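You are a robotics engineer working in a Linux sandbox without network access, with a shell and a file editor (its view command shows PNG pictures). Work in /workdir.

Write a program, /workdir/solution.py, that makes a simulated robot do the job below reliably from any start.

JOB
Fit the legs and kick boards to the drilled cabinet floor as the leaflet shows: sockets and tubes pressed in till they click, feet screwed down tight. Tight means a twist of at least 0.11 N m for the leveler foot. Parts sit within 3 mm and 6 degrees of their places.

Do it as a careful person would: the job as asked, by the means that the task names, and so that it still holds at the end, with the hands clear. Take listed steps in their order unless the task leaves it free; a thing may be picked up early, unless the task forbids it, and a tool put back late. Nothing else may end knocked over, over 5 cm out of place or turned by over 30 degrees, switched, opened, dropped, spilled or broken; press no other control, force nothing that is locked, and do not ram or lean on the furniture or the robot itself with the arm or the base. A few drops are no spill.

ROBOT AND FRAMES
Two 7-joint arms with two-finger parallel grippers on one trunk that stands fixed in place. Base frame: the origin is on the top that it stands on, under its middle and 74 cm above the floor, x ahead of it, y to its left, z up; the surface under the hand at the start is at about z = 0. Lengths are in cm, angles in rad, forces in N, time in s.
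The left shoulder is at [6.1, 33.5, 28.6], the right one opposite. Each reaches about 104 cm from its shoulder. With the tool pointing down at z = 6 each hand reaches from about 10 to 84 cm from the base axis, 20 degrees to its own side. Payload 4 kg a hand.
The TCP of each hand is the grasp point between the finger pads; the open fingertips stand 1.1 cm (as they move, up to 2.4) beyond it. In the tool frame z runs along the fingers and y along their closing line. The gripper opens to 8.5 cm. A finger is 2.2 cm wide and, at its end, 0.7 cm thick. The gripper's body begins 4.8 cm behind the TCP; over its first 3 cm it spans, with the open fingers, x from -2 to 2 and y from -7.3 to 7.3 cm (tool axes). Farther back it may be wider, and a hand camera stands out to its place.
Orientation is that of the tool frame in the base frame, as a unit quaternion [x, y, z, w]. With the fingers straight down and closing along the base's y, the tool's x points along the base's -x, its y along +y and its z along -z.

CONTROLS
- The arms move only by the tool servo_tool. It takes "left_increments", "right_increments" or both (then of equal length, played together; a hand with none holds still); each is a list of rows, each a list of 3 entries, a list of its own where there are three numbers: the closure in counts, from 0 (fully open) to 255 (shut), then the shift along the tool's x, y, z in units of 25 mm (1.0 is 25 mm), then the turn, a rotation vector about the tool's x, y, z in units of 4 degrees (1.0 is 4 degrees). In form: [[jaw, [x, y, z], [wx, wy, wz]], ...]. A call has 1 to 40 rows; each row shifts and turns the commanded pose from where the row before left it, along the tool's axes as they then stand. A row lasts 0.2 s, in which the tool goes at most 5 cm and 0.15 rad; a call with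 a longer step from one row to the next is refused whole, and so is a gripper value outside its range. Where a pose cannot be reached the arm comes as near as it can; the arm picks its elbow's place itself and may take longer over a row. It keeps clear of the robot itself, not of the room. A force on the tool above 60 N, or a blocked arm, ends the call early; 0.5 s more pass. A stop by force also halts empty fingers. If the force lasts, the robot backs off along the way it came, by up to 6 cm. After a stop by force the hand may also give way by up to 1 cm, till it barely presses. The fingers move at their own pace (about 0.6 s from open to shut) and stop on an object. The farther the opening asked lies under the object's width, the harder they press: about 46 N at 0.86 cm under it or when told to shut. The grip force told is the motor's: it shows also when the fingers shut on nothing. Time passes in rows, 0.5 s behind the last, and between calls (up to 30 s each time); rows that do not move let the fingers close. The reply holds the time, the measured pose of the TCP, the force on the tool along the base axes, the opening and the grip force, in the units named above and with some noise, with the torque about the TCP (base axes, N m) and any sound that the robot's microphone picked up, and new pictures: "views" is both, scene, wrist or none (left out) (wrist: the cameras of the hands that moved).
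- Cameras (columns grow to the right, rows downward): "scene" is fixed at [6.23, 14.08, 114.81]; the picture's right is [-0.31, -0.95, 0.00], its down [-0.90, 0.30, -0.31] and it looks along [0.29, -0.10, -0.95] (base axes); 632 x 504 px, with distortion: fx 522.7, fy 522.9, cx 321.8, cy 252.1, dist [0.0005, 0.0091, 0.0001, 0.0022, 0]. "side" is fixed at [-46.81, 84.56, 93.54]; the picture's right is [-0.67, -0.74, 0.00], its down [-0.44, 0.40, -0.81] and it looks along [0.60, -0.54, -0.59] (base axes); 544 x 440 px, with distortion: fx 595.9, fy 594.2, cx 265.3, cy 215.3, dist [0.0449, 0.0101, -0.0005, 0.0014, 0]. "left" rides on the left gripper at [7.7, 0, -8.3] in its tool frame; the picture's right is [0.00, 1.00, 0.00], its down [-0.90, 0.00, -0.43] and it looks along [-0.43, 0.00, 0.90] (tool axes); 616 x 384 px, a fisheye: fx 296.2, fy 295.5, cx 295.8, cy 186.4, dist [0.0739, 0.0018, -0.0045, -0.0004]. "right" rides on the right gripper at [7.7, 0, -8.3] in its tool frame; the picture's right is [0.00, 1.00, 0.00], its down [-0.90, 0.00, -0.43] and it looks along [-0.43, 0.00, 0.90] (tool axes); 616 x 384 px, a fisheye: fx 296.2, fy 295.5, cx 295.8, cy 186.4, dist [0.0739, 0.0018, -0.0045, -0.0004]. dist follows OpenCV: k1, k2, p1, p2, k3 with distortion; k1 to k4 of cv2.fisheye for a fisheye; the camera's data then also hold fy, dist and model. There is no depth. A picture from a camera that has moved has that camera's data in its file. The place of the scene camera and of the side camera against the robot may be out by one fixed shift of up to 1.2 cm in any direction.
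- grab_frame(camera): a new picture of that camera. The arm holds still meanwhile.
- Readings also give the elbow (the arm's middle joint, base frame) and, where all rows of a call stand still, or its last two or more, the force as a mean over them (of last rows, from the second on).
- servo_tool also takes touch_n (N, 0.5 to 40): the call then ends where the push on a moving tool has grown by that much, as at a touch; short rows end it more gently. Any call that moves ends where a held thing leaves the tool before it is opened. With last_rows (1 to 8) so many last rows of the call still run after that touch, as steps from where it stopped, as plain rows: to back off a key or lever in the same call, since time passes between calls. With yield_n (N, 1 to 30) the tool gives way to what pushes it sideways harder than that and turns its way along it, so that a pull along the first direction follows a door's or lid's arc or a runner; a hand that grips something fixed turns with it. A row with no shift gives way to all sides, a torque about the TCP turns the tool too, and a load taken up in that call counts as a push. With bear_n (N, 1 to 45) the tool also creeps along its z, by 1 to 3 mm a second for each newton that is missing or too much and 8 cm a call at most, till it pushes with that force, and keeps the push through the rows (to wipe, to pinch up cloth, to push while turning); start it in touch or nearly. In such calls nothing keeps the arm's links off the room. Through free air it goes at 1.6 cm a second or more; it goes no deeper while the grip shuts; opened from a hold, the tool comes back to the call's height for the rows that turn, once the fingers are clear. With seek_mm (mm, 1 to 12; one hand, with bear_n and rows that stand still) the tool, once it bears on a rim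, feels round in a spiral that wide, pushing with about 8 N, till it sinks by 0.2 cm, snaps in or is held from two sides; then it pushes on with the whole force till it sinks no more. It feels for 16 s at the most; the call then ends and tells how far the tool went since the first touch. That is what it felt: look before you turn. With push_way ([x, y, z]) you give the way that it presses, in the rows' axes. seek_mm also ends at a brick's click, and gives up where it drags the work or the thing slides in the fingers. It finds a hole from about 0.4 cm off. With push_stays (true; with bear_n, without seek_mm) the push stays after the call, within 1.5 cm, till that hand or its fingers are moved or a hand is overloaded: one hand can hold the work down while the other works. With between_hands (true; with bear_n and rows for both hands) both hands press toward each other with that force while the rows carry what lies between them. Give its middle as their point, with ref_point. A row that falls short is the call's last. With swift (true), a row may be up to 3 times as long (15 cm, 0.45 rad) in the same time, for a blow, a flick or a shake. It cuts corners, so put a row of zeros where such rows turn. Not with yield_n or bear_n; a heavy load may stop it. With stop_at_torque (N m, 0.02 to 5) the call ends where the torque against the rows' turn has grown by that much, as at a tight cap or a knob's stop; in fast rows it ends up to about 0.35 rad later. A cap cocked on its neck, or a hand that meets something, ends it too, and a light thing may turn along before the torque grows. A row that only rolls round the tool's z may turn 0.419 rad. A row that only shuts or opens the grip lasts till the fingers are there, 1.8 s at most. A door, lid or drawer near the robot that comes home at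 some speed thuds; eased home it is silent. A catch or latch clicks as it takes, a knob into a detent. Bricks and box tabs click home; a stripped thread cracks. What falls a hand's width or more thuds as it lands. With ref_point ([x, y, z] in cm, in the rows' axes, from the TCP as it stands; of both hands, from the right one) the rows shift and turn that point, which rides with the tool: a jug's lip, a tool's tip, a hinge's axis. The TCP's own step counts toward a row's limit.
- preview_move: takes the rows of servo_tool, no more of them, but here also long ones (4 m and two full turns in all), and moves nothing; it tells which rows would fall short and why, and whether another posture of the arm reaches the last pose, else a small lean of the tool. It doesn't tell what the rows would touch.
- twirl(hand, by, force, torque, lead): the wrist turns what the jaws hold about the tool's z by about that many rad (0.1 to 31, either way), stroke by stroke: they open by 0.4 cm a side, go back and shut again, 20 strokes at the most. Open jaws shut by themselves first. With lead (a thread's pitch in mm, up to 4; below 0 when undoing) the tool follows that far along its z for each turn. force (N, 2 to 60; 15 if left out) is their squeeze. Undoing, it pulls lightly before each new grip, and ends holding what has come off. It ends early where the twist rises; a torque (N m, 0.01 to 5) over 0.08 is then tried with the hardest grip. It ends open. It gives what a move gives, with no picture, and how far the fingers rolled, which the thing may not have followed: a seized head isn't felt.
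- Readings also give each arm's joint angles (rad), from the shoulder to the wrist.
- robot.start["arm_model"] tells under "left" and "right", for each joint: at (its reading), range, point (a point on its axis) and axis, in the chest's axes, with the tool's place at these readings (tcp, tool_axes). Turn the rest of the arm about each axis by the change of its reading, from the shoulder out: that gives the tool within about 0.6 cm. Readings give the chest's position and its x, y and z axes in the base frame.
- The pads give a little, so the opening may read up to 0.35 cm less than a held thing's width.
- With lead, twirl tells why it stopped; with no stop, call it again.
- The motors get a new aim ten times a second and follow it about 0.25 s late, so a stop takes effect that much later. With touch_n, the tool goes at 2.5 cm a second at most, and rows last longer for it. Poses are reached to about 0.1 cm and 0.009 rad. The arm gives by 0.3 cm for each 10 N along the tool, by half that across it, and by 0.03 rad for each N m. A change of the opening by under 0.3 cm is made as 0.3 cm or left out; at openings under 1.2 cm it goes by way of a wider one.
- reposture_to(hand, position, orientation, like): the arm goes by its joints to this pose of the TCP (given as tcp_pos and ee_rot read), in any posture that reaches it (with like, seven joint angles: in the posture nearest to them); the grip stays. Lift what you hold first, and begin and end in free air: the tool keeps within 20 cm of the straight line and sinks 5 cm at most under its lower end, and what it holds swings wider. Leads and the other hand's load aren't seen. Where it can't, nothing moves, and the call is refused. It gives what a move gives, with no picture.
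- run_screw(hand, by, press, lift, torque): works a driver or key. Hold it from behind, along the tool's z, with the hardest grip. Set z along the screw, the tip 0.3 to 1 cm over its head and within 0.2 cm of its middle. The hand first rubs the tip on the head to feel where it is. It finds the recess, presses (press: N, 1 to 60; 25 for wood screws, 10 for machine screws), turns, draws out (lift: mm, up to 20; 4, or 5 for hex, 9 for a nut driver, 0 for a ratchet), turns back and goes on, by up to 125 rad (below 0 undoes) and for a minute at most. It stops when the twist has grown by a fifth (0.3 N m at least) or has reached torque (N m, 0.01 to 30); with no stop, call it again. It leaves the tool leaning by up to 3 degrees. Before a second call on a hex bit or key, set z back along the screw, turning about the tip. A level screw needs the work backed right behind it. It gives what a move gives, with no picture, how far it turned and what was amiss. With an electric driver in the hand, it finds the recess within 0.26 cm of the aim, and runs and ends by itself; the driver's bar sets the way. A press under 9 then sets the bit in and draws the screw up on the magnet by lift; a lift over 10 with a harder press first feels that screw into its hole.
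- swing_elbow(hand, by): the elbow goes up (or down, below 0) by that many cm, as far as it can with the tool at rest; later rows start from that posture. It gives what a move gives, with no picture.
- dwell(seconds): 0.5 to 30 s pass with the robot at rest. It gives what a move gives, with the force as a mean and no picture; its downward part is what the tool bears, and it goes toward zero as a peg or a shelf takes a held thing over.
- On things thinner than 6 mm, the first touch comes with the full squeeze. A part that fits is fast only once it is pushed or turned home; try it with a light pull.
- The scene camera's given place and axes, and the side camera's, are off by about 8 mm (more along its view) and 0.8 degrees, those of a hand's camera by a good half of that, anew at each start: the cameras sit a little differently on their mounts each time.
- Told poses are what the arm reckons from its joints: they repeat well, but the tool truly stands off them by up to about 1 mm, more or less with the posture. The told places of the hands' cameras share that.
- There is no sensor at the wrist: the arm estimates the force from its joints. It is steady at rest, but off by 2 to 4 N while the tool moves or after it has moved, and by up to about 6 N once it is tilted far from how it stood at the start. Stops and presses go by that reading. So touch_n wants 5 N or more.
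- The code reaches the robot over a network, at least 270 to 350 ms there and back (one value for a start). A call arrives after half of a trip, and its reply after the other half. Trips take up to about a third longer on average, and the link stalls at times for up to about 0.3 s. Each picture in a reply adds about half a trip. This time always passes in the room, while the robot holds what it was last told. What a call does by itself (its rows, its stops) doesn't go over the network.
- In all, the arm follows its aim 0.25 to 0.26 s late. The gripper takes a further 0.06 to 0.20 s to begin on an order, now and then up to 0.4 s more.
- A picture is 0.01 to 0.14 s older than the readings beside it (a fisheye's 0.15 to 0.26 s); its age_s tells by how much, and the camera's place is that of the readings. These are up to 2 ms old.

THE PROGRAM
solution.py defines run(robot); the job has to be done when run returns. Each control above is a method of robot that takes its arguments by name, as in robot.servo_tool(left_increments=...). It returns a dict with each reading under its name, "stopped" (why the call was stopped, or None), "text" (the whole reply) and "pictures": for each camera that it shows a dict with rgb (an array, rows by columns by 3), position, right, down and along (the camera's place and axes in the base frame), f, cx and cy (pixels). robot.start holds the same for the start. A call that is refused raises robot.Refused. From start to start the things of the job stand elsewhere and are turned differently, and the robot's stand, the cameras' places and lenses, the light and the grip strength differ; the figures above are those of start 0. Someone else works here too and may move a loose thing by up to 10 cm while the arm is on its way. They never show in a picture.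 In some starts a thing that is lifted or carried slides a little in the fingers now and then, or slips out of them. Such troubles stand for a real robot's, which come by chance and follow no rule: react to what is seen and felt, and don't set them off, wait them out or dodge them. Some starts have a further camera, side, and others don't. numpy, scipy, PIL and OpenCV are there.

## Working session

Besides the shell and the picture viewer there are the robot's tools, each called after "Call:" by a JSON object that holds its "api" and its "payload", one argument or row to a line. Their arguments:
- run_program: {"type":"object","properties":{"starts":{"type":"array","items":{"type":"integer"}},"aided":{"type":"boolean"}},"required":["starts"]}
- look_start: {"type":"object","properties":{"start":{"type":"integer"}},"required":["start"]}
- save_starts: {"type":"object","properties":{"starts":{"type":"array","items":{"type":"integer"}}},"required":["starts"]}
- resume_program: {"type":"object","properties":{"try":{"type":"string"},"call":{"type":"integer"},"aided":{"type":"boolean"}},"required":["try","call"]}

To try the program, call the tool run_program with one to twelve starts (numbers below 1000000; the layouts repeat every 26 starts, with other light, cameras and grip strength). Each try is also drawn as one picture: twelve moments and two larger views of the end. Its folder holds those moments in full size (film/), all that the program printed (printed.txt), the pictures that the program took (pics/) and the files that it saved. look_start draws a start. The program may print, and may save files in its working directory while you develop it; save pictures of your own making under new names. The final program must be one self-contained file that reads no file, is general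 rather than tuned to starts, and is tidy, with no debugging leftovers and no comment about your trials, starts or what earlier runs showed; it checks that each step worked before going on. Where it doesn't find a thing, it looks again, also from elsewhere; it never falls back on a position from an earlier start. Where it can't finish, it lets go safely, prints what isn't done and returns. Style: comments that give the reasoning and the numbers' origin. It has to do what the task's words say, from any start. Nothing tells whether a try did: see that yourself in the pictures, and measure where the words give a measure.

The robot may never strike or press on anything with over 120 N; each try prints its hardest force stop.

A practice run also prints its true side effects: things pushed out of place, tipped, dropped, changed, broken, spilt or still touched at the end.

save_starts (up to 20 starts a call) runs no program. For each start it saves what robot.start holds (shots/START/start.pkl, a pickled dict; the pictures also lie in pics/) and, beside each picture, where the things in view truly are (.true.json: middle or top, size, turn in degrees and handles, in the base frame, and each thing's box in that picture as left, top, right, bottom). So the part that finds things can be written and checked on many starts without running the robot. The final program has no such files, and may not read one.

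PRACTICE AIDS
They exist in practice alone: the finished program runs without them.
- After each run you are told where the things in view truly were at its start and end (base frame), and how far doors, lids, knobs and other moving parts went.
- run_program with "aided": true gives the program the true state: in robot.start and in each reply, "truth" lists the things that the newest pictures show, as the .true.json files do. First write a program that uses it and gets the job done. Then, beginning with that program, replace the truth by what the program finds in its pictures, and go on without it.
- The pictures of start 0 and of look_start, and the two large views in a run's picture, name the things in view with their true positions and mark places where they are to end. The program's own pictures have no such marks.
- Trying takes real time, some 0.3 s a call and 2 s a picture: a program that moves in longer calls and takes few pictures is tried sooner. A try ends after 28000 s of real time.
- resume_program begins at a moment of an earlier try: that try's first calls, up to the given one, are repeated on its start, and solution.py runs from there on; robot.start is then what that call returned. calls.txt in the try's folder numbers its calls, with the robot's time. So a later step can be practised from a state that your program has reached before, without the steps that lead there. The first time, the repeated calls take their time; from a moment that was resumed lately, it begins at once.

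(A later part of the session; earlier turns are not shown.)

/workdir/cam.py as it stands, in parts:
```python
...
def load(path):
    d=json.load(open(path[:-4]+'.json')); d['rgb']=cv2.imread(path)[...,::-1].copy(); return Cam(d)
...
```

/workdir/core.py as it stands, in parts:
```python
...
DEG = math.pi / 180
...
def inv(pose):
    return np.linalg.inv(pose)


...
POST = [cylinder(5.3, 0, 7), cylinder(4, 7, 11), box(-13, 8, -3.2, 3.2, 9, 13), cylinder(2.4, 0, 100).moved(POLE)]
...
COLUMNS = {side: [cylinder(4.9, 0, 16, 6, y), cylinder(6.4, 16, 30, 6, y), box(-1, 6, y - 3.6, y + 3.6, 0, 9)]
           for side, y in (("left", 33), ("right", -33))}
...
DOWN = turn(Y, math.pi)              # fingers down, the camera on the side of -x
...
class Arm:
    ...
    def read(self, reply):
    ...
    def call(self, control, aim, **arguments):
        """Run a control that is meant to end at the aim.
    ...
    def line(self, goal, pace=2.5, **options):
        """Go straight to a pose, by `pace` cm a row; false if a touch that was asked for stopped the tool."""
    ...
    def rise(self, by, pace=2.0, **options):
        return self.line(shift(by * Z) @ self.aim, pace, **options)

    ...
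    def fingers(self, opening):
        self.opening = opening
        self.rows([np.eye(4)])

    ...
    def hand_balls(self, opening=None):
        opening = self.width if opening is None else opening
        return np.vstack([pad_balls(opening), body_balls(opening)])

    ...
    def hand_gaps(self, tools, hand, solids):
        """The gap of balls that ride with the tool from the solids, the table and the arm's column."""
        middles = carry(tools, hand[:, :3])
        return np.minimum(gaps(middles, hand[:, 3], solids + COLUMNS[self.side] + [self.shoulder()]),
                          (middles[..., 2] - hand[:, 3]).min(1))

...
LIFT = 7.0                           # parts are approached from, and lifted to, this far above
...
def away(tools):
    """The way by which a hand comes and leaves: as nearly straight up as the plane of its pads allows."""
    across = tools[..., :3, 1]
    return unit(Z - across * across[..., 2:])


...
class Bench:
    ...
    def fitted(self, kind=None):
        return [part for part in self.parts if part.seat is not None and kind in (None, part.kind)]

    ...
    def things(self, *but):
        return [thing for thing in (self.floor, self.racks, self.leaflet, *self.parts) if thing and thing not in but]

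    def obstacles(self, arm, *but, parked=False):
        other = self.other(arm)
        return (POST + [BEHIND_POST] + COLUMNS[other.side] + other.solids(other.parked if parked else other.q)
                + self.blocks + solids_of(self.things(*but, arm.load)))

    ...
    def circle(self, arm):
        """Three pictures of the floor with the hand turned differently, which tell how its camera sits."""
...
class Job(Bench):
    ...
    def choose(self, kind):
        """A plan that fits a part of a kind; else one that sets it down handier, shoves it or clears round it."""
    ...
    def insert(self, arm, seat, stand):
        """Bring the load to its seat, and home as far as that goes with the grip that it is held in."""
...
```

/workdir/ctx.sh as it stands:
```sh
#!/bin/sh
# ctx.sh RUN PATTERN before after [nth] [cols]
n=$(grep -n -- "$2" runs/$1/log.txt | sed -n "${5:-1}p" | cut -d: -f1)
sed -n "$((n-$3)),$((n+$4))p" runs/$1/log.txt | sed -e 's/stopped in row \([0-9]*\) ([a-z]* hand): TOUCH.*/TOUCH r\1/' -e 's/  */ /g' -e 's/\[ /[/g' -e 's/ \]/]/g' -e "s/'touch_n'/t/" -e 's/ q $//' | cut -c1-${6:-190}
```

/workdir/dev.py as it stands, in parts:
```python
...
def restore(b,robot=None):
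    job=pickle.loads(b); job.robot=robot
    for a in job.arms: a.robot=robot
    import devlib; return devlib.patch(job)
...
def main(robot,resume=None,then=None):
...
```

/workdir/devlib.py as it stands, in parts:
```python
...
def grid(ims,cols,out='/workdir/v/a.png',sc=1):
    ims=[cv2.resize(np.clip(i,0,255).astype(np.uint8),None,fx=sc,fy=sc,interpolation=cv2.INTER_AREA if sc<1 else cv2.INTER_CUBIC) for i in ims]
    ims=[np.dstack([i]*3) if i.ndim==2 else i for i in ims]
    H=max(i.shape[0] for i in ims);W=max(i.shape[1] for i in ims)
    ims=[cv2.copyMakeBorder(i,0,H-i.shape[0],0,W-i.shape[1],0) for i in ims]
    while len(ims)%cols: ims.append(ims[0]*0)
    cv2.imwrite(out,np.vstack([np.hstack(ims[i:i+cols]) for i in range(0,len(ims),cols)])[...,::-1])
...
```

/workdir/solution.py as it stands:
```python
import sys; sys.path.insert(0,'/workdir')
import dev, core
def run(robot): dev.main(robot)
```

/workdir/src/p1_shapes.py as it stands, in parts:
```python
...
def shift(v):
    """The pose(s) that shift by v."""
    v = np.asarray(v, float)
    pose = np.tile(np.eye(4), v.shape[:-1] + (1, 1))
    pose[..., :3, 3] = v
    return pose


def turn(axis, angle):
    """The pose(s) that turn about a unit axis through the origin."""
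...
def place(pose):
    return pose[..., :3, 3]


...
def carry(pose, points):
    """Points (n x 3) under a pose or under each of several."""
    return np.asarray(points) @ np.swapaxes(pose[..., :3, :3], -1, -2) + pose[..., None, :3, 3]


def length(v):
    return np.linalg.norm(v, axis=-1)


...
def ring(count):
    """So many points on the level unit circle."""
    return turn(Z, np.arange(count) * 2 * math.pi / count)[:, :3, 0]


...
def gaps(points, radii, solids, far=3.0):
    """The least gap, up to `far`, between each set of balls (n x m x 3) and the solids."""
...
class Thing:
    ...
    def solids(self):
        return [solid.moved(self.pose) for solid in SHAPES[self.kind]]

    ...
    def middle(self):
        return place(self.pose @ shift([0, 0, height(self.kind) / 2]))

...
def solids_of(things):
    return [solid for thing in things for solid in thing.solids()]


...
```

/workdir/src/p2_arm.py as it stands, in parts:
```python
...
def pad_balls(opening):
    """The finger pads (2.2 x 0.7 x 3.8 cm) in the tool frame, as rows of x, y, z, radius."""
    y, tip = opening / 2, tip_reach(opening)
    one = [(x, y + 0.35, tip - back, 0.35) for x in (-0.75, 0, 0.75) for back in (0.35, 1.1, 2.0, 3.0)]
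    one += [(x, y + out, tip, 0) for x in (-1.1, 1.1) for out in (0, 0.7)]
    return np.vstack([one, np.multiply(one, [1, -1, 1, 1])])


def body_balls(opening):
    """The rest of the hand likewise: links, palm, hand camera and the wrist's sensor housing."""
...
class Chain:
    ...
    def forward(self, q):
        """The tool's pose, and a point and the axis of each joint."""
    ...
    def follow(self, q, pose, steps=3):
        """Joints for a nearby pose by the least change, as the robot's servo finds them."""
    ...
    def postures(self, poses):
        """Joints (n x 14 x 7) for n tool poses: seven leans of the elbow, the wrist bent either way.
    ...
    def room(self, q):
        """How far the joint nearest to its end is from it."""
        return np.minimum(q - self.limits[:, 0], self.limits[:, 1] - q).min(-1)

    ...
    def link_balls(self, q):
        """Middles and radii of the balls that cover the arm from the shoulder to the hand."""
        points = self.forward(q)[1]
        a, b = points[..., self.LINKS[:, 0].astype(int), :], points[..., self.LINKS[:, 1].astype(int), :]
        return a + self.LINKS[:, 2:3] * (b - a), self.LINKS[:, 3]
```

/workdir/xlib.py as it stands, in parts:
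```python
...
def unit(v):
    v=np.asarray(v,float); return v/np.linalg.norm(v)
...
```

```bash
cd /workdir && ./ctx.sh 028_start535 "REFUSED" 8 8 1 220; echo; ./ctx.sh 028_start535 "REFUSED" 8 3 15 220; echo ======; ./ctx.sh 028_start526 "met something" 22 3 1 220; grep "plan " runs/028_start526/log.txt | tail -17 | sed -e 's/  */ /g' | cut -c1-170; echo =====; ./ctx.sh 028_start521 "met something" 18 30 1 220
```

```text
 > check_ends tube
 > choose tube
 plan left cost 5.6 grip 1.2 [15.82 -34.99 1.37] -> [42.2 5.89 6.89] seat tilt 0 z [0.06 -0.69 -0.72] [0.63 0.33 -0.71] open 3.5999999999999996 4.199999999999999
 > come_for 
 #167 417s L servo1 at [28.92 52.15 43.43] off [-0. -0.03 -0.01] F [1.1 0.5 0.2] w 3.6
 #168 421s R repos at [28.87 -52.13 43.41] off [0.06 0.03 0.01] F [0.6 0. 0.2] w 4.25 q [-0.7 -0.1 0. 1.6 0. 1.6 0.] 
 #169 425s L repos at [58.94 32.13 26.54] off [-0.02 -0.01 0.04] F [1.8 1.2 0.9] w 3.6 q [0.1 0.5 -0.4 1.7 1.1 1.1 -0.8] 
 #170 428s L repos at [53.7 -5.25 15.49] off [-0.03 -0.04 -0.01] F [1.1 -0.1 -0.9] w 3.6 q [0.5 0.7 -0.7 1.8 1.6 0.9 -1.2] 
 REFUSED reposture_to it found no way there; nothing moved
 !! SETBACK the left arm refuses a move: it found no way there; nothing moved
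 #171 430s L repos at [37.68 -21.54 11.14] off [-0.07 -0.06 -0.03] F [0.7 -1.4 -0.6] w 3.6 q [0.6 0.9 -0.9 1.9 1.9 0.8 -1.4] 
 REFUSED reposture_to it found no way there; nothing moved
 !! SETBACK the left arm refuses a move: it found no way there; nothing moved
> recover
 #172 433s L servo4 at [35.97 -22.27 17.85] off [0.03 -0.06 0.04] F [1.9 -1.3 -1.7] w 3.6
 > review 
 #173 434s L servo1 at [35.97 -22.27 17.83] off [0.03 -0.06 0.06] F [1.9 -1.2 -1.7] w 5.2

 #258 661s R repos at [28.96 -52.15 43.39] off [-0.03 0.05 0.03] F [-0.6 1. -0.6] w 4.25 q [-0.6 -0.1 0.1 1.6 0. 1.6 -0.] 
 #259 665s L repos at [47.32 -5.84 35.06] off [0.02 0. 0.01] F [-0.1 -2.3 -0.7] w 4.22 q [0.5 0.3 0.2 1.7 -1.2 1. 1.1] 
 REFUSED reposture_to it found no way there; nothing moved
 !! SETBACK the left arm refuses a move: it found no way there; nothing moved
 #260 668s L repos at [34.36 -26.21 25.27] off [0.07 -0.01 0.02] F [1.4 -2.6 -1.6] w 4.22 q [1.1 0.5 0.3 1.9 -1.8 0.7 1.7] 
 REFUSED reposture_to it found no way there; nothing moved
 !! SETBACK the left arm refuses a move: it found no way there; nothing moved
 #261 671s L repos at [24.96 -30.54 17.57] off [0.01 0.03 0.03] F [0.2 -2.6 -0.8] w 4.22 q [1.4 0.7 0.4 1.9 -2.1 0.6 2.] 
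 REFUSED reposture_to it found no way there; nothing moved
 !! SETBACK the left arm refuses a move: it found no way there; nothing moved
> recover
 #262 673s L servo4 at [26.37 -30.24 24.45] off [-0.03 -0.03 -0.02] F [0.7 -3.1 -2.7] w 4.22
======
 #204 527s L repos at [8.55 -11.96 13.66] off [0.05 0.02 0.02] F [-2. -0.8 -0.3] w 2.82 q [1.2 0.7 -0.6 1.6 0.4 1.1 -0.3] 
 #205 531s L repos at [38.2 17.36 8.74] off [0.06 -0.05 -0.03] F [-1.4 -1.5 -0.2] w 2.82 q [0.2 0.5 -0.6 2.2 0.9 0.7 0.8] 
 #206 look 41 left
 load tube [37.87 16.99 7.16] tilt 89.6 sc 0.45 ERR [0.07 0.19 -0.04] ttilt 89 change [-0.01 -0.03 0.03] [0. -0.1 -0.]
 #207 534s L servo6 {t: 10} at [38.3 17.32 5.77] off [-0.03 0.03 0.06] F [-0.9 -0.6 0.9] w 2.82
 #208 537s L servo17 {t: 6} at [38.26 17.27 4.74] off [0.01 0.08 -1.41] F [-1.2 -0.6 1.4] w 2.82 q TOUCH r10
 #209 538s L servo1 at [38.25 17.28 4.73] off [0.01 -0.01 0.01] F [-1.5 -0.4 1.5] w 4.22
 #210 540s L servo4 at [38.23 17.28 11.86] off [0.04 -0.02 -0.12] F [-1.2 0.4 -0.3] w 4.22
== checkpoint 210 tube t 539.7 cpu 48
> step tube
 > check_ends tube
 > choose tube
 plan left cost 3.2 grip 0.5 [37.92 16.89 3.16] -> [29.39 8.4 6.89] seat tilt 0 z [-0.36 -0.36 -0.86] [0.1 0.86 -0.5] open 5.4 4.199999999999999
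 > come_for 
 #211 541s L servo1 at [38.25 17.25 11.81] off [0.02 0.01 -0.07] F [-1.2 0.3 -0.3] w 5.44
 #212 545s L repos at [50.59 12.79 24.38] off [0.04 -0.02 -0.02] F [-1.2 -0.7 -0.9] w 5.44 q [0.3 0.4 -0.1 1.5 -0.1 1.1 2.1] 
 #213 548s L repos at [39.13 18.1 11.67] off [0.01 -0. -0.04] F [1.3 -1.1 1.] w 5.44 q [0.1 0.6 -0. 1.8 -0.4 1.1 2.6] 
 #214 look 42 left
 part tube [37.97 16.72 3.16] tilt 90.4 sc 0.55 ERR [0.07 0.12 -0.04] ttilt 90 moved [0.05 -0.17 0.]
 > pick_up 
 #215 551s L servo8 {t: 12} at [39.17 17.98 8.13] off [0.01 -0.05 0.01] F [-0.6 -0.7 1.3] w 5.44
 #216 554s L servo8 {t: 8} at [39.17 17.82 5.65] off [0.01 0.12 -1.01] F [-0.9 -1.7 1.5] w 5.44 q TOUCH r8
 !! SETBACK the hand has met something on its way to a tube
> recover
 #217 555s L servo4 at [39.28 18.05 12.66] off [-0.11 -0.23 -0.01] F [-0.6 -0.3 -0.9] w 5.44
 > review 
 plan left cost 2.6 grip 0.5 [ 29.05 -33.89 1.4 ] -> [44.24 6.66 6.89] seat tilt 0 z [ 0.14 -0.47 -0.87] [ 0.32 0.81 -0.5 ] open 5.4 4.199999999999999
 plan left cost 5.8 grip 0.5 [ 5.01 -22.17 1.42] -> [37.93 16.98 3.25] STAGE tilt 90 z [-0.19 -0.17 -0.97] [ 0.18 0.18 -0.97] open 5.4 4.199999999999999
 plan left cost 3.2 grip 0.5 [37.92 16.89 3.16] -> [29.39 8.4 6.89] seat tilt 0 z [-0.36 -0.36 -0.86] [ 0.1 0.86 -0.5 ] open 5.4 4.199999999999999
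 plan left cost 5.8 grip 0.5 [37.97 16.57 3.22] -> [29.43 8.23 6.85] seat tilt 0 z [-0.35 -0.36 -0.87] [ 0.32 0.8 -0.5 ] open 5.4 4.199999999999999
 plan left cost 8.8 grip 0.5 [37.97 16.56 3.26] -> [29.42 8.24 6.85] seat tilt 0 z [-0.35 -0.35 -0.87] [ 0.32 0.8 -0.5 ] open 5.4 4.199999999999999
 plan left cost 11.8 grip 0.5 [37.99 16.58 3.26] -> [29.44 8.24 6.86] seat tilt 0 z [-0.35 -0.35 -0.87] [ 0.32 0.81 -0.5 ] open 5.4 4.199999999999999
 plan left cost 14.7 grip 0.5 [37.99 16.58 3.27] -> [29.44 8.24 6.85] seat tilt 0 z [-0.35 -0.35 -0.87] [ 0.32 0.81 -0.5 ] open 5.4 4.199999999999999
 plan left cost 17.8 grip 0.5 [37.98 16.57 3.25] -> [29.43 8.24 6.83] seat tilt 0 z [-0.35 -0.35 -0.87] [ 0.32 0.81 -0.5 ] open 5.4 4.199999999999999
 plan left cost 20.8 grip 0.5 [38. 16.56 3.27] -> [29.45 8.23 6.85] seat tilt 0 z [-0.35 -0.35 -0.87] [ 0.32 0.8 -0.5 ] open 5.4 4.199999999999999
 plan left cost 23.7 grip 0.5 [37.97 16.58 3.25] -> [29.43 8.23 6.87] seat tilt 0 z [-0.35 -0.35 -0.87] [ 0.32 0.81 -0.5 ] open 5.4 4.199999999999999
 plan left cost 26.7 grip 0.5 [38. 16.56 3.27] -> [29.46 8.23 6.88] seat tilt 0 z [-0.35 -0.35 -0.87] [ 0.32 0.8 -0.5 ] open 5.4 4.199999999999999
 plan left cost 29.7 grip 0.5 [37.96 16.58 3.26] -> [29.46 8.21 6.89] seat tilt 0 z [-0.35 -0.35 -0.87] [ 0.32 0.81 -0.5 ] open 5.4 4.199999999999999
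 plan left cost 32.8 grip 0.5 [37.98 16.57 3.28] -> [29.45 8.23 6.86] seat tilt 0 z [-0.35 -0.35 -0.87] [ 0.32 0.81 -0.5 ] open 5.4 4.199999999999999
 plan left cost 35.8 grip 0.5 [37.98 16.59 3.3 ] -> [29.42 8.25 6.86] seat tilt 0 z [-0.35 -0.35 -0.87] [ 0.32 0.8 -0.5 ] open 5.4 4.199999999999999
 plan left cost 38.8 grip 0.5 [37.97 16.6 3.29] -> [29.44 8.26 6.85] seat tilt 0 z [-0.35 -0.35 -0.87] [ 0.32 0.81 -0.5 ] open 5.4 4.199999999999999
 plan left cost 41.6 grip 0.5 [37.99 16.57 3.22] -> [29.5 8.22 6.89] seat tilt 0 z [-0.34 -0.35 -0.87] [ 0.32 0.81 -0.5 ] open 5.4 4.199999999999999
 plan left cost 44.7 grip 0.5 [37.97 16.58 3.25] -> [29.43 8.24 6.85] seat tilt 0 z [-0.34 -0.35 -0.87] [ 0.32 0.81 -0.5 ] open 5.4 4.199999999999999
=====
 #212 look 43 right
 floor True floor [36.49 6.86 0.97] tilt 0.2 sc 0.73 ERR [0.19 -0.04 0.07] ttilt 0 dyaw -0.3 change [0.01 -0.02 -0.05] [-0.05 0.08 -0.05]
== checkpoint 212 long board t 539.0 cpu 47
> step long board
 > make_way
 way None
 > choose long board
 plan left cost 1.6 grip 0.0 [43.06 47.4 4.39] -> [25. 6.3 6.4] seat tilt 0 z [0. -0. -1.] [-0. -0. -1.] open 3.8 2.5999999999999996
 > come_for 
 #213 541s L servo1 at [28.92 52.12 43.42] off [-0.01 0.01 -0.] F [1.2 -0.5 1.4] w 3.84
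 #214 545s R repos at [49.57 -23.37 32.8] off [-0.01 0. 0.03] F [-0.8 -0.2 0.] w 4.24 q [0.2 0.3 0. 1.4 -0. 1.4 -0.6] 
 #215 548s R repos at [28.89 -52.07 43.41] off [0.02 -0.02 0.01] F [-0.7 0. 0.8] w 4.24 q [-0.7 -0.1 0. 1.6 0. 1.6 0.] 
 #216 556s L repos at [43.04 47.48 14.75] off [0.02 -0.08 0.01] F [0.2 0.6 1.4] w 3.84 q [-0.8 0.5 -0.6 1.9 0.4 0.9 2.5] 
 #217 look 44 left
 part long board [41.52 49.11 4.41] tilt 0.0 sc 0.67 ERR [-0.08 -0.09 -0.09] ttilt 0 dyaw -0.1 moved [-0.07 -0.12 0.02]
 > pick_up 
 #218 559s L servo7 {t: 12} at [43. 47.26 11.26] off [-0.01 0.02 0.02] F [0. -0.5 1.9] w 3.84
 #219 560s L servo7 {t: 8} at [43. 47.25 11.26] off [-0.01 0.03 -3.48] F [-0.6 -0.4 1.8] w 3.84 q TOUCH r2
 !! SETBACK the hand has met something on its way to a long board
> recover
 #220 562s L servo4 at [42.93 47.21 18.23] off [0.07 0.04 0.03] F [0.8 0.5 0.6] w 3.84
 > review 
 #221 563s L servo1 at [42.94 47.21 18.23] off [0.06 0.04 0.03] F [0.8 0.5 0.9] w 5.25
 #222 569s L repos at [49.16 40.27 26.29] off [-0.02 0.01 -0.02] F [0.5 1.1 1.] w 5.25 q [-0.2 0.3 -0. 1.6 0. 1.2 0.9] 
 #223 look 45 left
 #224 577s L repos at [43.65 47.1 27.36] off [0. -0.05 -0.01] F [0.2 -0.4 1.] w 5.25 q [-0.2 0.2 0. 1.8 0.2 1.1 -1.3] 
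 #225 look 46 left
 #226 587s L repos at [44.67 37.75 26.29] off [-0.02 -0.06 -0.02] F [0.2 0.6 1.1] w 5.25 q [-0.2 0.2 -0. 1.7 0. 1.2 1.5] 
 #227 look 47 left
 floor True floor [36.41 6.97 0.89] tilt 0.1 sc 0.75 ERR [0.11 0.07 -0.01] ttilt 0 dyaw -0.2 change [-0.08 0.11 -0.08] [-0.03 -0.09 0.08]
 part short board [43.63 29.23 4.41] tilt 0.0 sc 0.62 ERR [0.23 0.03 -0.09] ttilt 0 dyaw -0.1 moved [0.04 0.02 -0.02]
 part long board [41.52 49.11 4.41] tilt 0.0 sc 0.06 ERR [-5.48 -1.39 -0.09] ttilt 0 dyaw 1.9 moved [0. 0. 0.]
 part connector [18.87 20.59 4.49] tilt 0.0 sc 0.81 ERR [0.07 -0.01 -0.01] ttilt 0 dyaw -1.0 moved [0.04 0.03 -0.]
 > study long board
 #228 598s L repos at [52.35 45.42 23.18] off [-0.05 -0.01 0.03] F [-0.4 -0.6 1.] w 5.25 q [-0.3 0.5 0. 1.5 -0. 1.2 1.] 
 #229 look 48 left
 #230 605s L repos at [49.34 53.62 23.2] off [-0.03 -0. 0.01] F [-0.2 -0.5 1.] w 5.25 q [-0.4 0.5 0. 1.5 -0. 1.2 -0.9] 
 #231 look 49 left
 #232 614s L repos at [49.34 43.65 23.2] off [-0.02 0.04 0.01] F [-0.6 0.8 0.7] w 5.25 q [-0.3 0.4 -0. 1.6 0. 1.1 1.6] 
 #233 look 50 left
 part long board [46.99 50.56 4.34] tilt 0.1 sc 0.65 ERR [-0.01 0.06 -0.16] ttilt 0 dyaw -0.4 moved [-0.04 -0.01 -0.03]
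 studied 3 kept long board [46.99 50.56 4.34] tilt 0.1 sc 0.65 ERR [-0.01 0.06 -0.16] ttilt 0 dyaw -0.4 first: long board [47.03 50.57 4.37] tilt 0.1 sc 0.69 ERR [0.03 0.07 -0.13] ttilt 0 dyaw -0.5
 short board [43.63 29.23 4.41] tilt 0.0 sc 0.62 ERR [0.23 0.03 -0.09] ttilt 0 dyaw -0.1
 connector [18.87 20.59 4.49] tilt 0.0 sc 0.81 ERR [0.07 -0.01 -0.01] ttilt 0 dyaw -1.0
 foot [12.23 -22.06 1.78] tilt 1.9 sc 0.66 ERR [-0.07 -0.06 0.08] ttilt 0
 foot [48.41 -46.3 1.82] tilt 0.8 sc 0.71 ERR [-0.09 -0.1 0.12] ttilt 0
 foot [42.79 -38.69 1.86] tilt 5.4 sc 0.71 ERR [-0.11 -0.19 0.06] ttilt 5
 foot [25.77 -24.28 1.74] tilt 0.3 sc 0.64 ERR [-0.03 -0.08 0.04] ttilt 0
 long board [46.99 50.56 4.34] tilt 0.1 sc 0.65 ERR [-0.01 0.06 -0.16] ttilt 0 dyaw -0.4
```

```bash
cd /workdir && cat devlib.py | head -40; grep -n "checkpoint" runs/028_start535/log.txt | sed -n 7,9p; grep -n "checkpoint" runs/028_start526/log.txt | sed -n 9,12p; cat > /tmp/g1.py <<'EOF'
import sys,os; sys.path.insert(0,'/workdir'); os.chdir('/tmp')
import dev; from dev import *
job=restore(open('/workdir/runs/028_start526/state0210.pkl','rb').read())
plan=job.choose('tube'); arm=plan.arm
tool=plan.pick.tool.copy(); print(place(tool),tool[:3,:3].T)
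tool[:3,3]=[39.17,17.82,5.65]
for t in job.fitted('tube'):
    top=carry(t.pose,1.4*ring(16)+9.1*Z); loc=carry(inv(tool),top); hb=arm.hand_balls(5.44)
    d=length(loc[:,None]-hb[None,:,:3])-hb[:,3]; i,j=np.unravel_index(d.argmin(),d.shape)
    print(t.middle(),d.min(),loc[i],hb[j])
print('tips',(carry(tool,pad_balls(5.44)[:,:3])[:,2]-pad_balls(5.44)[:,3]).min())
EOF
python3 /tmp/g1.py
```

```text
# development only: fake robot start + logging wrapper
import pickle, numpy as np
class FakeRobot:
    class Refused(Exception): pass
    def __init__(s,i): s.start=pickle.load(open(f'/workdir/shots/{i}/start.pkl','rb'))
import glob, math
import core
from core import *
KIND={'drilled cabinet floor':'floor','long kick board':'long board','short kick board':'short board','corner connector':'connector','leveler socket':'socket','leveler tube':'tube','leveler foot':'foot'}
def true_thing(t):
    k=KIND[t['name']]; c=np.array(t['centre']); yaw=t['yaw']*DEG
    if k=='floor': p=flat(c[0],c[1],yaw)
    elif k in BOARDS: p=flat(c[0],c[1],yaw,c[2]-4.5)@shift([0,-2.35,0])
    elif k=='connector': p=flat(c[0],c[1],yaw,c[2]-4.5)@shift([-.4,-.4,0])
    elif k=='tube' and t['tilt']>60: p=flat(c[0],c[1],yaw,c[2])@turn(Y,math.pi/2)@shift([0,0,-4.55])
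    else: p=shift(c-[0,0,height(k)/2])
    th=Thing(k,p); th.true=t; return th
class Stub:
    class Refused(Exception): pass
def surveys(): return sorted(glob.glob('/workdir/runs/*/survey.pkl'),key=lambda f:int(f.split('start')[1].split('/')[0]))
def load_survey(f):
    if isinstance(f,int): f=glob.glob(f'/workdir/runs/*_start{f}/survey.pkl')[0]
    D=pickle.load(open(f,'rb')); r=Stub(); r.start=D['start']
    arms={s:Arm(r,s) for s in ('left','right')}; views=[]
    for d in D['data']:
        for s,a in arms.items(): a.q,a.tool,a.width=d['q'][s],d['tool'][s],d['width'][s]
        v=View(d['picture'],arms[d['side']],arms.values()); v.tag=d['tag']; views.append(v)
    tr=[]
    for t in D['truth']:
        if t['name'] in KIND and not any(u.true['name']==t['name'] and length(np.subtract(u.true['centre'],t['centre']))<1 for u in tr): tr.append(true_thing(t))
    return arms,views,tr
def grid(ims,cols,out='/workdir/v/a.png',sc=1):
    ims=[cv2.resize(np.clip(i,0,255).astype(np.uint8),None,fx=sc,fy=sc,interpolation=cv2.INTER_AREA if sc<1 else cv2.INTER_CUBIC) for i in ims]
    ims=[np.dstack([i]*3) if i.ndim==2 else i for i in ims]
    H=max(i.shape[0] for i in ims);W=max(i.shape[1] for i in ims)
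    ims=[cv2.copyMakeBorder(i,0,H-i.shape[0],0,W-i.shape[1],0) for i in ims]
    while len(ims)%cols: ims.append(ims[0]*0)
    cv2.imwrite(out,np.vstack([np.hstack(ims[i:i+cols]) for i in range(0,len(ims),cols)])[...,::-1])
def draw(view,things,solids=(),zoom=None,size=60,sc=4,reach=2):
    """picture (crop round zoom point) with model edges in green and found edges in red"""
274:== checkpoint 166 tube t 415.2 cpu 41
314:== checkpoint 181 tube t 454.8 cpu 43
354:== checkpoint 196 tube t 493.9 cpu 44
341:== checkpoint 210 tube t 539.7 cpu 48
376:== checkpoint 223 tube t 579.1 cpu 50
410:== checkpoint 235 tube t 618.5 cpu 51
444:== checkpoint 247 tube t 658.1 cpu 52
[39.14 18.1   4.63] [[-0.61 -0.61  0.51]
 [-0.7   0.71 -0.  ]
 [-0.36 -0.36 -0.86]]
[46.46 25.56  6.92] 1.1673135451523757 [-5.02  0.52 -9.69] [  0.    0.  -10.8   4. ]
[31.56 27.28  6.89] 4.2292428410367595 [ 1.51 10.74 -5.83] [ 0.5   5.59 -6.77  1.1 ]
[44.29  6.69  6.92] 6.466163130287297 [  5.64 -10.62  -3.44] [ 0.5  -5.26 -4.87  1.1 ]
tips 3.3353011136682365
```

```bash
cd /workdir && ls shots/0 shots/0/pics | head -30; ls runs/028_start526/film runs/028_start526/pics 2>/dev/null | head; cat > /tmp/g2.py <<'EOF'
import sys,os,pickle; sys.path.insert(0,'/workdir')
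from devlib import *
ims=[]
for i in range(26):
    s=pickle.load(open(f'/workdir/shots/{i}/start.pkl','rb'))
    for cam in ('side','scene'):
        if cam not in s['pictures']: continue
        p=s['pictures'][cam]; R=np.array([p['right'],p['down'],p['along']])
        for side in ('left','right'):
            T=shift(s[f'{side}_tcp_pos']); T[:3,:3]=Rotation.from_quat(s[f'{side}_ee_rot']).as_matrix()
            c=carry(T,[[0,0,-10]])[0]; d=R@(c-p['position']); u=p['f']*d[0]/d[2]+p['cx']; v=p['f']*d[1]/d[2]+p['cy']
            al=abs(unit(c-p['position'])@T[:3,1])
            if 40<u<p['rgb'].shape[1]-40 and 40<v<p['rgb'].shape[0]-40: ims.append((al,i,cam,side,d[2]))
print(sorted(ims)[::-1][:6])
EOF
python3 /tmp/g2.py
```

```text
shots/0:
pics
start.pkl

shots/0/pics:
000_left.json
000_left.png
000_left.true.json
000_right.json
000_right.png
000_right.true.json
000_scene.json
000_scene.png
000_scene.true.json
000_side.json
000_side.png
000_side.true.json
[(np.float64(0.9029568591024935), 6, 'side', 'right', np.float64(65.94386492276108)), (np.float64(0.865373332292944), 18, 'side', 'left', np.float64(116.74406647980705)), (np.float64(0.8077902759326033), 21, 'side', 'left', np.float64(140.531826)), (np.float64(0.7755347891360671), 3, 'side', 'left', np.float64(118.55100900000001)), (np.float64(0.7691901087725502), 19, 'side', 'right', np.float64(129.668768)), (np.float64(0.768228276138778), 20, 'side', 'left', np.float64(138.204636))]
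```

```bash
cd /workdir && cat > /tmp/g3.py <<'EOF'
import sys,os,pickle; sys.path.insert(0,'/workdir')
from devlib import *
ims=[]
for i,side in ((6,'right'),(18,'left')):
    s=pickle.load(open(f'/workdir/shots/{i}/start.pkl','rb')); p=s['pictures']['side']; R=np.array([p['right'],p['down'],p['along']])
    T=shift(s[f'{side}_tcp_pos']); T[:3,:3]=Rotation.from_quat(s[f'{side}_ee_rot']).as_matrix()
    def px(P):
        d=(carry(T,P)-p['position'])@R.T; return np.c_[p['f']*d[:,0]/d[:,2]+p['cx'],p['f']*d[:,1]/d[:,2]+p['cy']],d[:,2]
    c,dd=px([[0,0,-10]]); h=int(p['f']*17/dd[0]); sc=640/(2*h)
    M=np.array([[sc,0,320-sc*c[0,0]],[0,sc,320-sc*c[0,1]]]); im=cv2.warpAffine(p['rgb'].astype(np.uint8),M,(640,640),flags=cv2.INTER_CUBIC)
    im=(255*(im/255)**0.6).astype(np.uint8).copy()
    hb=body_balls(8.5); u,d=px(hb[:,:3])
    for (a,b),dz,r in list(zip(u@M[:,:2].T+M[:,2],d,hb[:,3]))[-5:]: cv2.circle(im,(int(a),int(b)),int(sc*p['f']*r/dz),(0,255,0),1)
    ims.append(im)
grid(ims,2)
EOF
python3 /tmp/g3.py
```

```text
(no output)
```

View /workdir/v/a.png

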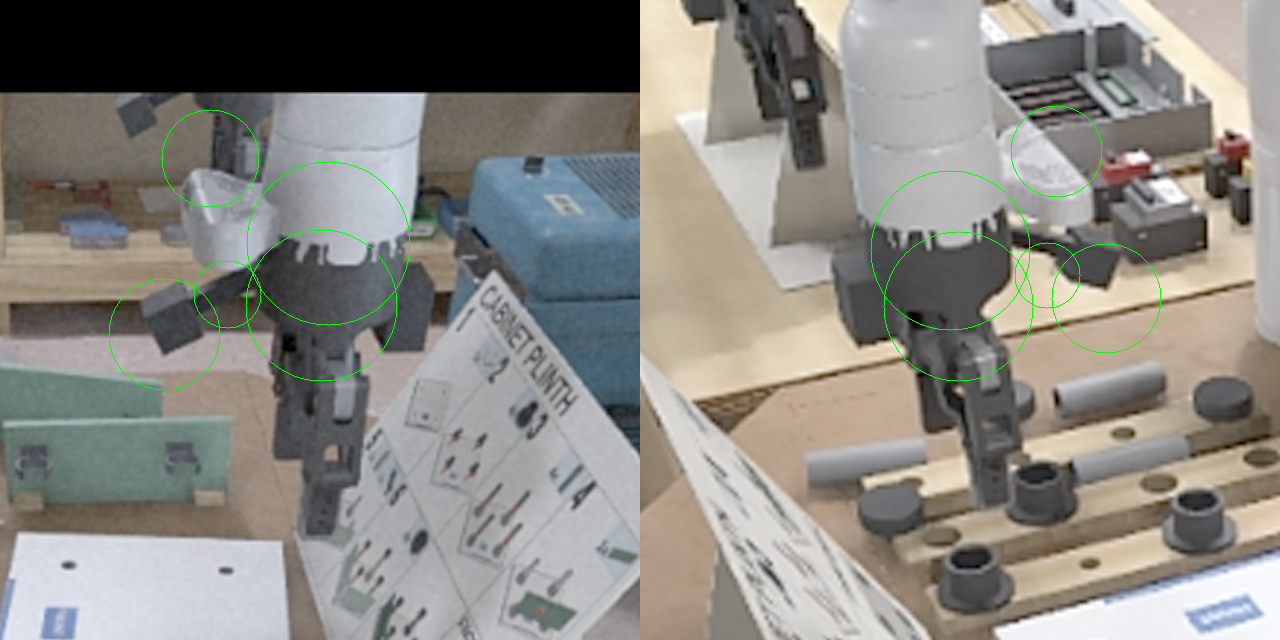

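```bash
cd /workdir && cat > exp1.py <<'EOF'
import sys; sys.path.insert(0,'/workdir')
import dev
from dev import *
def go(job):
    arm=job.arms[0]; t=min(job.fitted('tube'),key=lambda t:length(t.middle()[:2]-[31.5,27.2]))
    top=place(t.pose)+9.1*Z
    arm.fingers(3)
    for pitch,cases in ((70,[(0,-8),(0,-10),(0,-12),(0,-14),(0,-16),(0,-18),(2.5,-12),(3,-12),(3.5,-12),(4,-12),(4.5,-12),(-3,-12),(-3.5,-12),(-4,-12)]),(35,[(0,-9),(0,-10),(0,-11),(0,-12)])):
        best=None
        for spin in range(0,360,15):
            R=turn(Z,spin*DEG)@turn(Y,pitch*DEG)@DOWN
            if R[2,0]<0: R=R@turn(Z,math.pi)
            T=shift(top)@R@shift([5.5,0,12]); q,c=arm.postures(np.array([shift(5*Z)@T]),job.obstacles(arm))
            g=arm.hand_gaps(np.array([shift(-2*Z)@T]),arm.hand_balls(),job.obstacles(arm,t))[0]
            if g>1 and (best is None or c[0]<best[0]): best=(c[0],R,q[0])
        print(pitch,best[0]); R=best[1]; job.go(arm,best[2])
        for y,z in cases:
            # the rim point that is highest toward the hand comes to (x,y,z)
            out=unit(R[:3,0]*[1,1,0]); rim=top+1.3*out
            T=shift(rim)@R@shift([6,-y,-z])
            arm.line(shift(2.5*Z)@T); arm.line(shift(-3.5*Z)@T,0.15,touch_n=5)
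            print(pitch,y,z,'rim in tool',carry(inv(arm.tool),[rim])[0].round(2),bool(arm.stopped))
            arm.rise(4)
def run(robot): dev.main(robot,resume=('028_start526',210),then=go)
EOF
cp exp1.py solution.py
```

```text
(no output)
```

Call:
{"api": "resume_program", "payload": {
  "try": "028_start526",
  "call": 210,
  "aided": true
}}

```text
start 526: the program ran to its end; ended at 698 s after 47 calls; force stops 0; side effects: none; picture: runs/029_start526/film.png
truly, at the start (base frame, cm): drilled cabinet floor middle [38.1, 17.0, 0.9], turned -97.0 degrees; long kick board middle [29.2, 52.8, 4.5], turned 163.0 degrees; short kick board middle [37.5, 40.2, 4.5], turned 180.0 degrees; corner connector middle [16.3, 35.8, 4.5], turned -161.0 degrees; leveler socket middle [12.8, -1.2, 2.1], turned -69.0 degrees; leveler socket middle [33.8, -18.0, 2.3], turned -179.0 degrees; leveler socket middle [41.8, -9.5, 2.3], turned -90.0 degrees; leveler socket middle [49.9, -5.4, 2.1], turned -177.0 degrees; leveler tube middle [5.1, -22.1, 1.4], turned -138.0 degrees; leveler tube middle [14.8, 9.6, 1.4], turned -77.0 degrees; leveler tube middle [29.0, -34.0, 1.4], turned 107.0 degrees; leveler tube middle [50.4, -17.5, 4.6], turned -90.0 degrees; leveler foot middle [23.2, -13.6, 1.7], turned -135.0 degrees; leveler foot middle [33.2, -25.0, 1.9], turned -90.0 degrees; leveler foot middle [14.7, -14.3, 1.7], turned -173.0 degrees; leveler foot middle [52.9, -30.8, 1.7], turned 103.0 degrees
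truly, at the end (base frame, cm): drilled cabinet floor middle [37.9, 16.9, 0.9], turned -96.0 degrees; long kick board middle [29.2, 52.8, 4.5], turned 163.0 degrees; short kick board middle [37.5, 40.2, 4.5], turned 180.0 degrees; corner connector middle [16.3, 35.8, 4.5], turned -161.0 degrees; leveler socket middle [31.6, 27.2, 2.7], turned -155.0 degrees; leveler socket middle [46.5, 25.5, 2.7], turned -170.0 degrees; leveler socket middle [44.3, 6.6, 2.7], turned -82.0 degrees; leveler socket middle [29.4, 8.3, 2.7], turned 168.0 degrees; leveler tube middle [37.9, 16.6, 3.2], turned -45.0 degrees; leveler tube middle [31.6, 27.2, 6.9], turned -81.0 degrees; leveler tube middle [44.3, 6.6, 6.9], turned -111.0 degrees; leveler tube middle [46.5, 25.5, 6.9], turned -52.0 degrees; leveler foot middle [23.2, -13.6, 1.7], turned -135.0 degrees; leveler foot middle [33.2, -25.0, 1.9], turned -90.0 degrees; leveler foot middle [14.7, -14.3, 1.7], turned -173.0 degrees; leveler foot middle [52.9, -30.8, 1.7], turned 103.0 degrees
70 0.6102401618685238
70 0 -8 rim in tool [-5.31  0.02 -8.23] True
70 0 -10 rim in tool [ -5.33   0.02 -10.24] True
70 0 -12 rim in tool [ -3.73  -0.01 -12.8 ] True
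70 0 -14 rim in tool [ -3.69   0.   -14.77] True
70 0 -16 rim in tool [ -3.5    0.04 -16.84] True
70 0 -18 rim in tool [ -3.31  -0.11 -18.99] True
70 2.5 -12 rim in tool [ -3.2    2.57 -12.92] True
70 3 -12 rim in tool [ -3.03   2.99 -13.04] True
70 3.5 -12 rim in tool [ -2.76   3.49 -13.19] False
70 4 -12 rim in tool [ -2.64   4.02 -13.2 ] False
70 4.5 -12 rim in tool [ -2.67   4.54 -13.17] False
70 -3 -12 rim in tool [ -2.87  -3.07 -13.06] True
70 -3.5 -12 rim in tool [ -2.71  -3.43 -13.2 ] False
70 -4 -12 rim in tool [ -2.62  -3.94 -13.15] False
Traceback (most recent call last):
  File "/workdir/dev.py", line 138, in main
    (then or Job.assemble)(job)
    ~~~~~~~~~~~~~~~~~~~~~~^^^^^
  File "solution.py", line 16, in go
    print(pitch,best[0]); R=best[1]; job.go(arm,best[2])
                ~~~~^^^
TypeError: 'NoneType' object is not subscriptable

t 697.6 calls 257 cpu 1
```

```bash
cd /workdir && python3 - <<'EOF'
s=open('exp1.py').read()
a=s.index("for pitch,cases in"); b=s.index("\n",a)
s=s[:a]+"for pitch,cases in ((70,[(0,-4),(0,-5),(0,-6),(0,-7),(0,-11),(0,-11.5),(1.5,-9.5),(2,-9.5),(2.5,-9.5),(3,-9.5),(3.5,-9.5),(4,-9.5),(-2.5,-9.5),(-3,-9.5),(-3.5,-9.5)]),):"+s[b:]
s=s.replace("def run(robot)","""    # how near to the other arm does reposture_to go?
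    other=job.arms[1]
    for bearing,pitch,spin,z in ((0,45,0,10),(0,45,180,10),(0,0,0,12),(0,0,90,12),(0,0,180,12),(40,30,0,12),(80,30,0,12),(0,45,0,25)):
        way=turn(Z,bearing*DEG)[:3,0]; last=None
        for far in np.arange(30,6,-1.0):
            T=shift(np.array([6,-33,z])+far*way)@turn(Z,-90*DEG)@turn(Y,-pitch*DEG)@DOWN@turn(Z,spin*DEG)
            obs=job.obstacles(arm)
            q,c=arm.postures(np.array([T]),solids_of(job.things()))
            if not np.isfinite(c[0]): continue
            q=q[0] if last is None else arm.chain.follow(arm.q,T,5)
            hb=arm.hand_balls(); lm,lr=arm.chain.link_balls(q); own=COLUMNS['right']+other.solids(other.q)
            g=(gaps(carry(T,hb[:,:3])[None],hb[:,3],own,20)[0],gaps(lm[None],lr,own,20)[0],gaps(carry(T,hb[:,:3])[None],hb[:,3],POST,20)[0],gaps(lm[None],lr,POST,20)[0])
            if min(g)<1: print(bearing,pitch,spin,z,'never refused',np.round(g,1)); break
            try:
                if last is None: job.go(arm,q)
                elif min(g)<12: arm.call('reposture_to',T,hand='left',position=place(T).tolist(),orientation=Rotation.from_matrix(T[:3,:3]).as_quat().tolist(),like=q.tolist())
                last=g
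            except Setback as e:
                print(bearing,pitch,spin,z,'far',far,'REFUSED at hand/links gap to arm, to post',np.round(g,1),'last ok',last and np.round(last,1),str(e)[25:90])
                if last is not None:
                    st=inv(arm.tool)@shift(-1*way)@arm.tool
                    r=job.robot.preview_move(left_increments=[[100,(place(st)/2.5).tolist(),[0,0,0]]]*10); print('   ',r['text'][:260].replace('\\n',' | '))
                    arm.line(shift(6*way+5*Z)@arm.tool)
                break
def run(robot)""")
open('exp1.py','w').write(s)
EOF
cp exp1.py solution.py; python3 -c "import ast;ast.parse(open('solution.py').read())"
```

```text
(no output)
```

Call:
{"api": "resume_program", "payload": {
  "try": "028_start526",
  "call": 210,
  "aided": true
}}

```text
start 526: the program ran to its end; ended at 876 s after 148 calls; force stops 0; side effects: none; picture: runs/030_start526/film.png
truly, at the start (base frame, cm): drilled cabinet floor middle [38.1, 17.0, 0.9], turned -97.0 degrees; long kick board middle [29.2, 52.8, 4.5], turned 163.0 degrees; short kick board middle [37.5, 40.2, 4.5], turned 180.0 degrees; corner connector middle [16.3, 35.8, 4.5], turned -161.0 degrees; leveler socket middle [12.8, -1.2, 2.1], turned -69.0 degrees; leveler socket middle [33.8, -18.0, 2.3], turned -179.0 degrees; leveler socket middle [41.8, -9.5, 2.3], turned -90.0 degrees; leveler socket middle [49.9, -5.4, 2.1], turned -177.0 degrees; leveler tube middle [5.1, -22.1, 1.4], turned -138.0 degrees; leveler tube middle [14.8, 9.6, 1.4], turned -77.0 degrees; leveler tube middle [29.0, -34.0, 1.4], turned 107.0 degrees; leveler tube middle [50.4, -17.5, 4.6], turned -90.0 degrees; leveler foot middle [23.2, -13.6, 1.7], turned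 -135.0 degrees; leveler foot middle [33.2, -25.0, 1.9], turned -90.0 degrees; leveler foot middle [14.7, -14.3, 1.7], turned -173.0 degrees; leveler foot middle [52.9, -30.8, 1.7], turned 103.0 degrees
truly, at the end (base frame, cm): drilled cabinet floor middle [37.9, 16.9, 0.9], turned -97.0 degrees; long kick board middle [29.2, 52.8, 4.5], turned 163.0 degrees; short kick board middle [37.5, 40.2, 4.5], turned 180.0 degrees; corner connector middle [16.3, 35.8, 4.5], turned -161.0 degrees; leveler socket middle [31.6, 27.2, 2.7], turned -155.0 degrees; leveler socket middle [46.5, 25.5, 2.7], turned -170.0 degrees; leveler socket middle [44.3, 6.6, 2.7], turned -82.0 degrees; leveler socket middle [29.4, 8.3, 2.7], turned 168.0 degrees; leveler tube middle [37.9, 16.6, 3.2], turned -45.0 degrees; leveler tube middle [31.6, 27.2, 6.9], turned -81.0 degrees; leveler tube middle [44.3, 6.6, 6.9], turned -111.0 degrees; leveler tube middle [46.5, 25.5, 6.9], turned -52.0 degrees; leveler foot middle [23.2, -13.6, 1.7], turned -135.0 degrees; leveler foot middle [33.2, -25.0, 1.9], turned -90.0 degrees; leveler foot middle [14.7, -14.3, 1.7], turned -173.0 degrees; leveler foot middle [52.9, -30.8, 1.7], turned 103.0 degrees
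70 0.6102401618685238
70 0 -4 rim in tool [-2.81 -0.01 -5.15] False
70 0 -5 rim in tool [-3.12 -0.05 -5.89] True
70 0 -6 rim in tool [-4.68  0.03 -6.58] True
70 0 -7 rim in tool [-4.99  0.04 -7.38] True
70 0 -11 rim in tool [ -5.3   -0.03 -11.17] True
70 0 -11.5 rim in tool [ -5.32   0.06 -11.73] True
70 1.5 -9.5 rim in tool [-5.31  1.4  -9.76] True
70 2 -9.5 rim in tool [-5.26  2.13 -9.68] True
70 2.5 -9.5 rim in tool [-5.2   2.45 -9.75] True
70 3 -9.5 rim in tool [ -3.04   3.08 -10.63] True
70 3.5 -9.5 rim in tool [ -2.74   3.44 -10.65] False
70 4 -9.5 rim in tool [ -2.77   3.95 -10.6 ] False
70 -2.5 -9.5 rim in tool [-4.99 -2.67 -9.81] True
70 -3 -9.5 rim in tool [-4.79 -2.93 -9.91] True
70 -3.5 -9.5 rim in tool [ -2.68  -3.5  -10.64] False
0 45 0 10 never refused [ 0  6 13 12]
0 45 180 10 never refused [ 0  6 19  8]
0 0 0 12 never refused [ 0  2 20 12]
0 0 90 12 never refused [ 1  0 20 12]
0 0 180 12 never refused [ 0  2 20 13]
40 30 0 12 never refused [ 0  5 10  8]
80 30 0 12 never refused [17 20  0  7]
0 45 0 25 never refused [ 0  6 20 19]
t 875.5 calls 358 cpu 2
```

```bash
cd /workdir && cat > /tmp/g4.py <<'EOF'
import sys,os,glob,re; sys.path.insert(0,'/workdir'); os.chdir('/tmp')
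import dev; from dev import *
for n in sorted(glob.glob('/workdir/runs/028_start535/state*.pkl'))[6::4]:
    job=restore(open(n,'rb').read()); plan=job.choose('tube'); arm=plan.arm; other=job.other(arm)
    q=plan.pick.q
    for share in (0.25,0.5,0.75,1): q=arm.chain.follow(q,shift(share*LIFT*away(plan.pick.tool))@plan.pick.tool,4)
    T,pts,_=arm.chain.forward(q); hb=arm.hand_balls(plan.pick.opening); lm,lr=arm.chain.link_balls(q)
    def g(S): return np.round([gaps(carry(T,hb[:,:3])[None],hb[:,3],S,30.)[0],gaps(lm[None,2:],lr[2:],S,30.)[0]],1)
    print(n[-8:],arm.side,q,'room %.2f'%arm.chain.room(q),place(T),'wrist',pts[5],'elbow',pts[3],'col',g(COLUMNS[other.side]),'other',g(other.solids(other.parked)),'post',g(POST))
print(arm.chain.limits)
EOF
python3 /tmp/g4.py; grep -c REFUSED runs/*/log.txt | grep -v ":0"
```

```text
0166.pkl left [ 0.77  1.05 -1.03  1.9   2.17  0.7  -1.64] room 0.64 [ 15.42 -30.65   9.78] wrist [13.47 -9.3  32.1 ] elbow [32.55  8.24 49.9 ] col [0.3 5.8] other [0.3 5.7] post [16.  12.6]
0226.pkl left [ 0.78  1.06 -1.04  1.92  2.22  0.74 -1.7 ] room 0.61 [ 15.29 -30.34   9.69] wrist [12.83 -8.68 31.66] elbow [32.62  8.   49.53] col [0.4 6. ] other [0.3 5.9] post [15.4 11.7]
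0285.pkl left [ 0.77  1.05 -1.03  1.91  2.2   0.72 -1.67] room 0.62 [ 15.35 -30.33   9.75] wrist [13.19 -8.85 31.93] elbow [32.61  8.23 49.82] col [0.4 6. ] other [0.3 6. ] post [15.5 12.1]
0345.pkl left [ 1.69  0.77  0.44  1.95 -2.38  0.44  2.31] room 0.58 [ 15.39 -30.3    9.72] wrist [13.54 -8.8  31.9 ] elbow [ 3.06  3.8  58.74] col [0.3 6.2] other [0.4 6.1] post [15.6  6.8]
[[-3.05  3.05]
 [-2.2   2.2 ]
 [-3.05  3.05]
 [ 0.03  2.53]
 [-3.05  3.05]
 [-2.04  2.04]
 [-3.05  3.05]]
runs/011_start2/log.txt:1
runs/012_start10/log.txt:3
runs/012_start13/log.txt:8
runs/012_start2/log.txt:19
runs/012_start7/log.txt:5
runs/012_start9/log.txt:7
runs/016_start14/log.txt:1
runs/016_start24/log.txt:25
runs/017_start24/log.txt:3
runs/019_start11/log.txt:4
runs/019_start12/log.txt:1
runs/019_start21/log.txt:1
runs/019_start23/log.txt:1
runs/021_start0/log.txt:1
runs/021_start7/log.txt:2
runs/022_start210/log.txt:4
runs/022_start217/log.txt:7
runs/023_start216/log.txt:3
runs/023_start227/log.txt:1
runs/023_start228/log.txt:1
runs/024_start314/log.txt:2
runs/024_start323/log.txt:1
runs/024_start337/log.txt:1
runs/028_start535/log.txt:36
```

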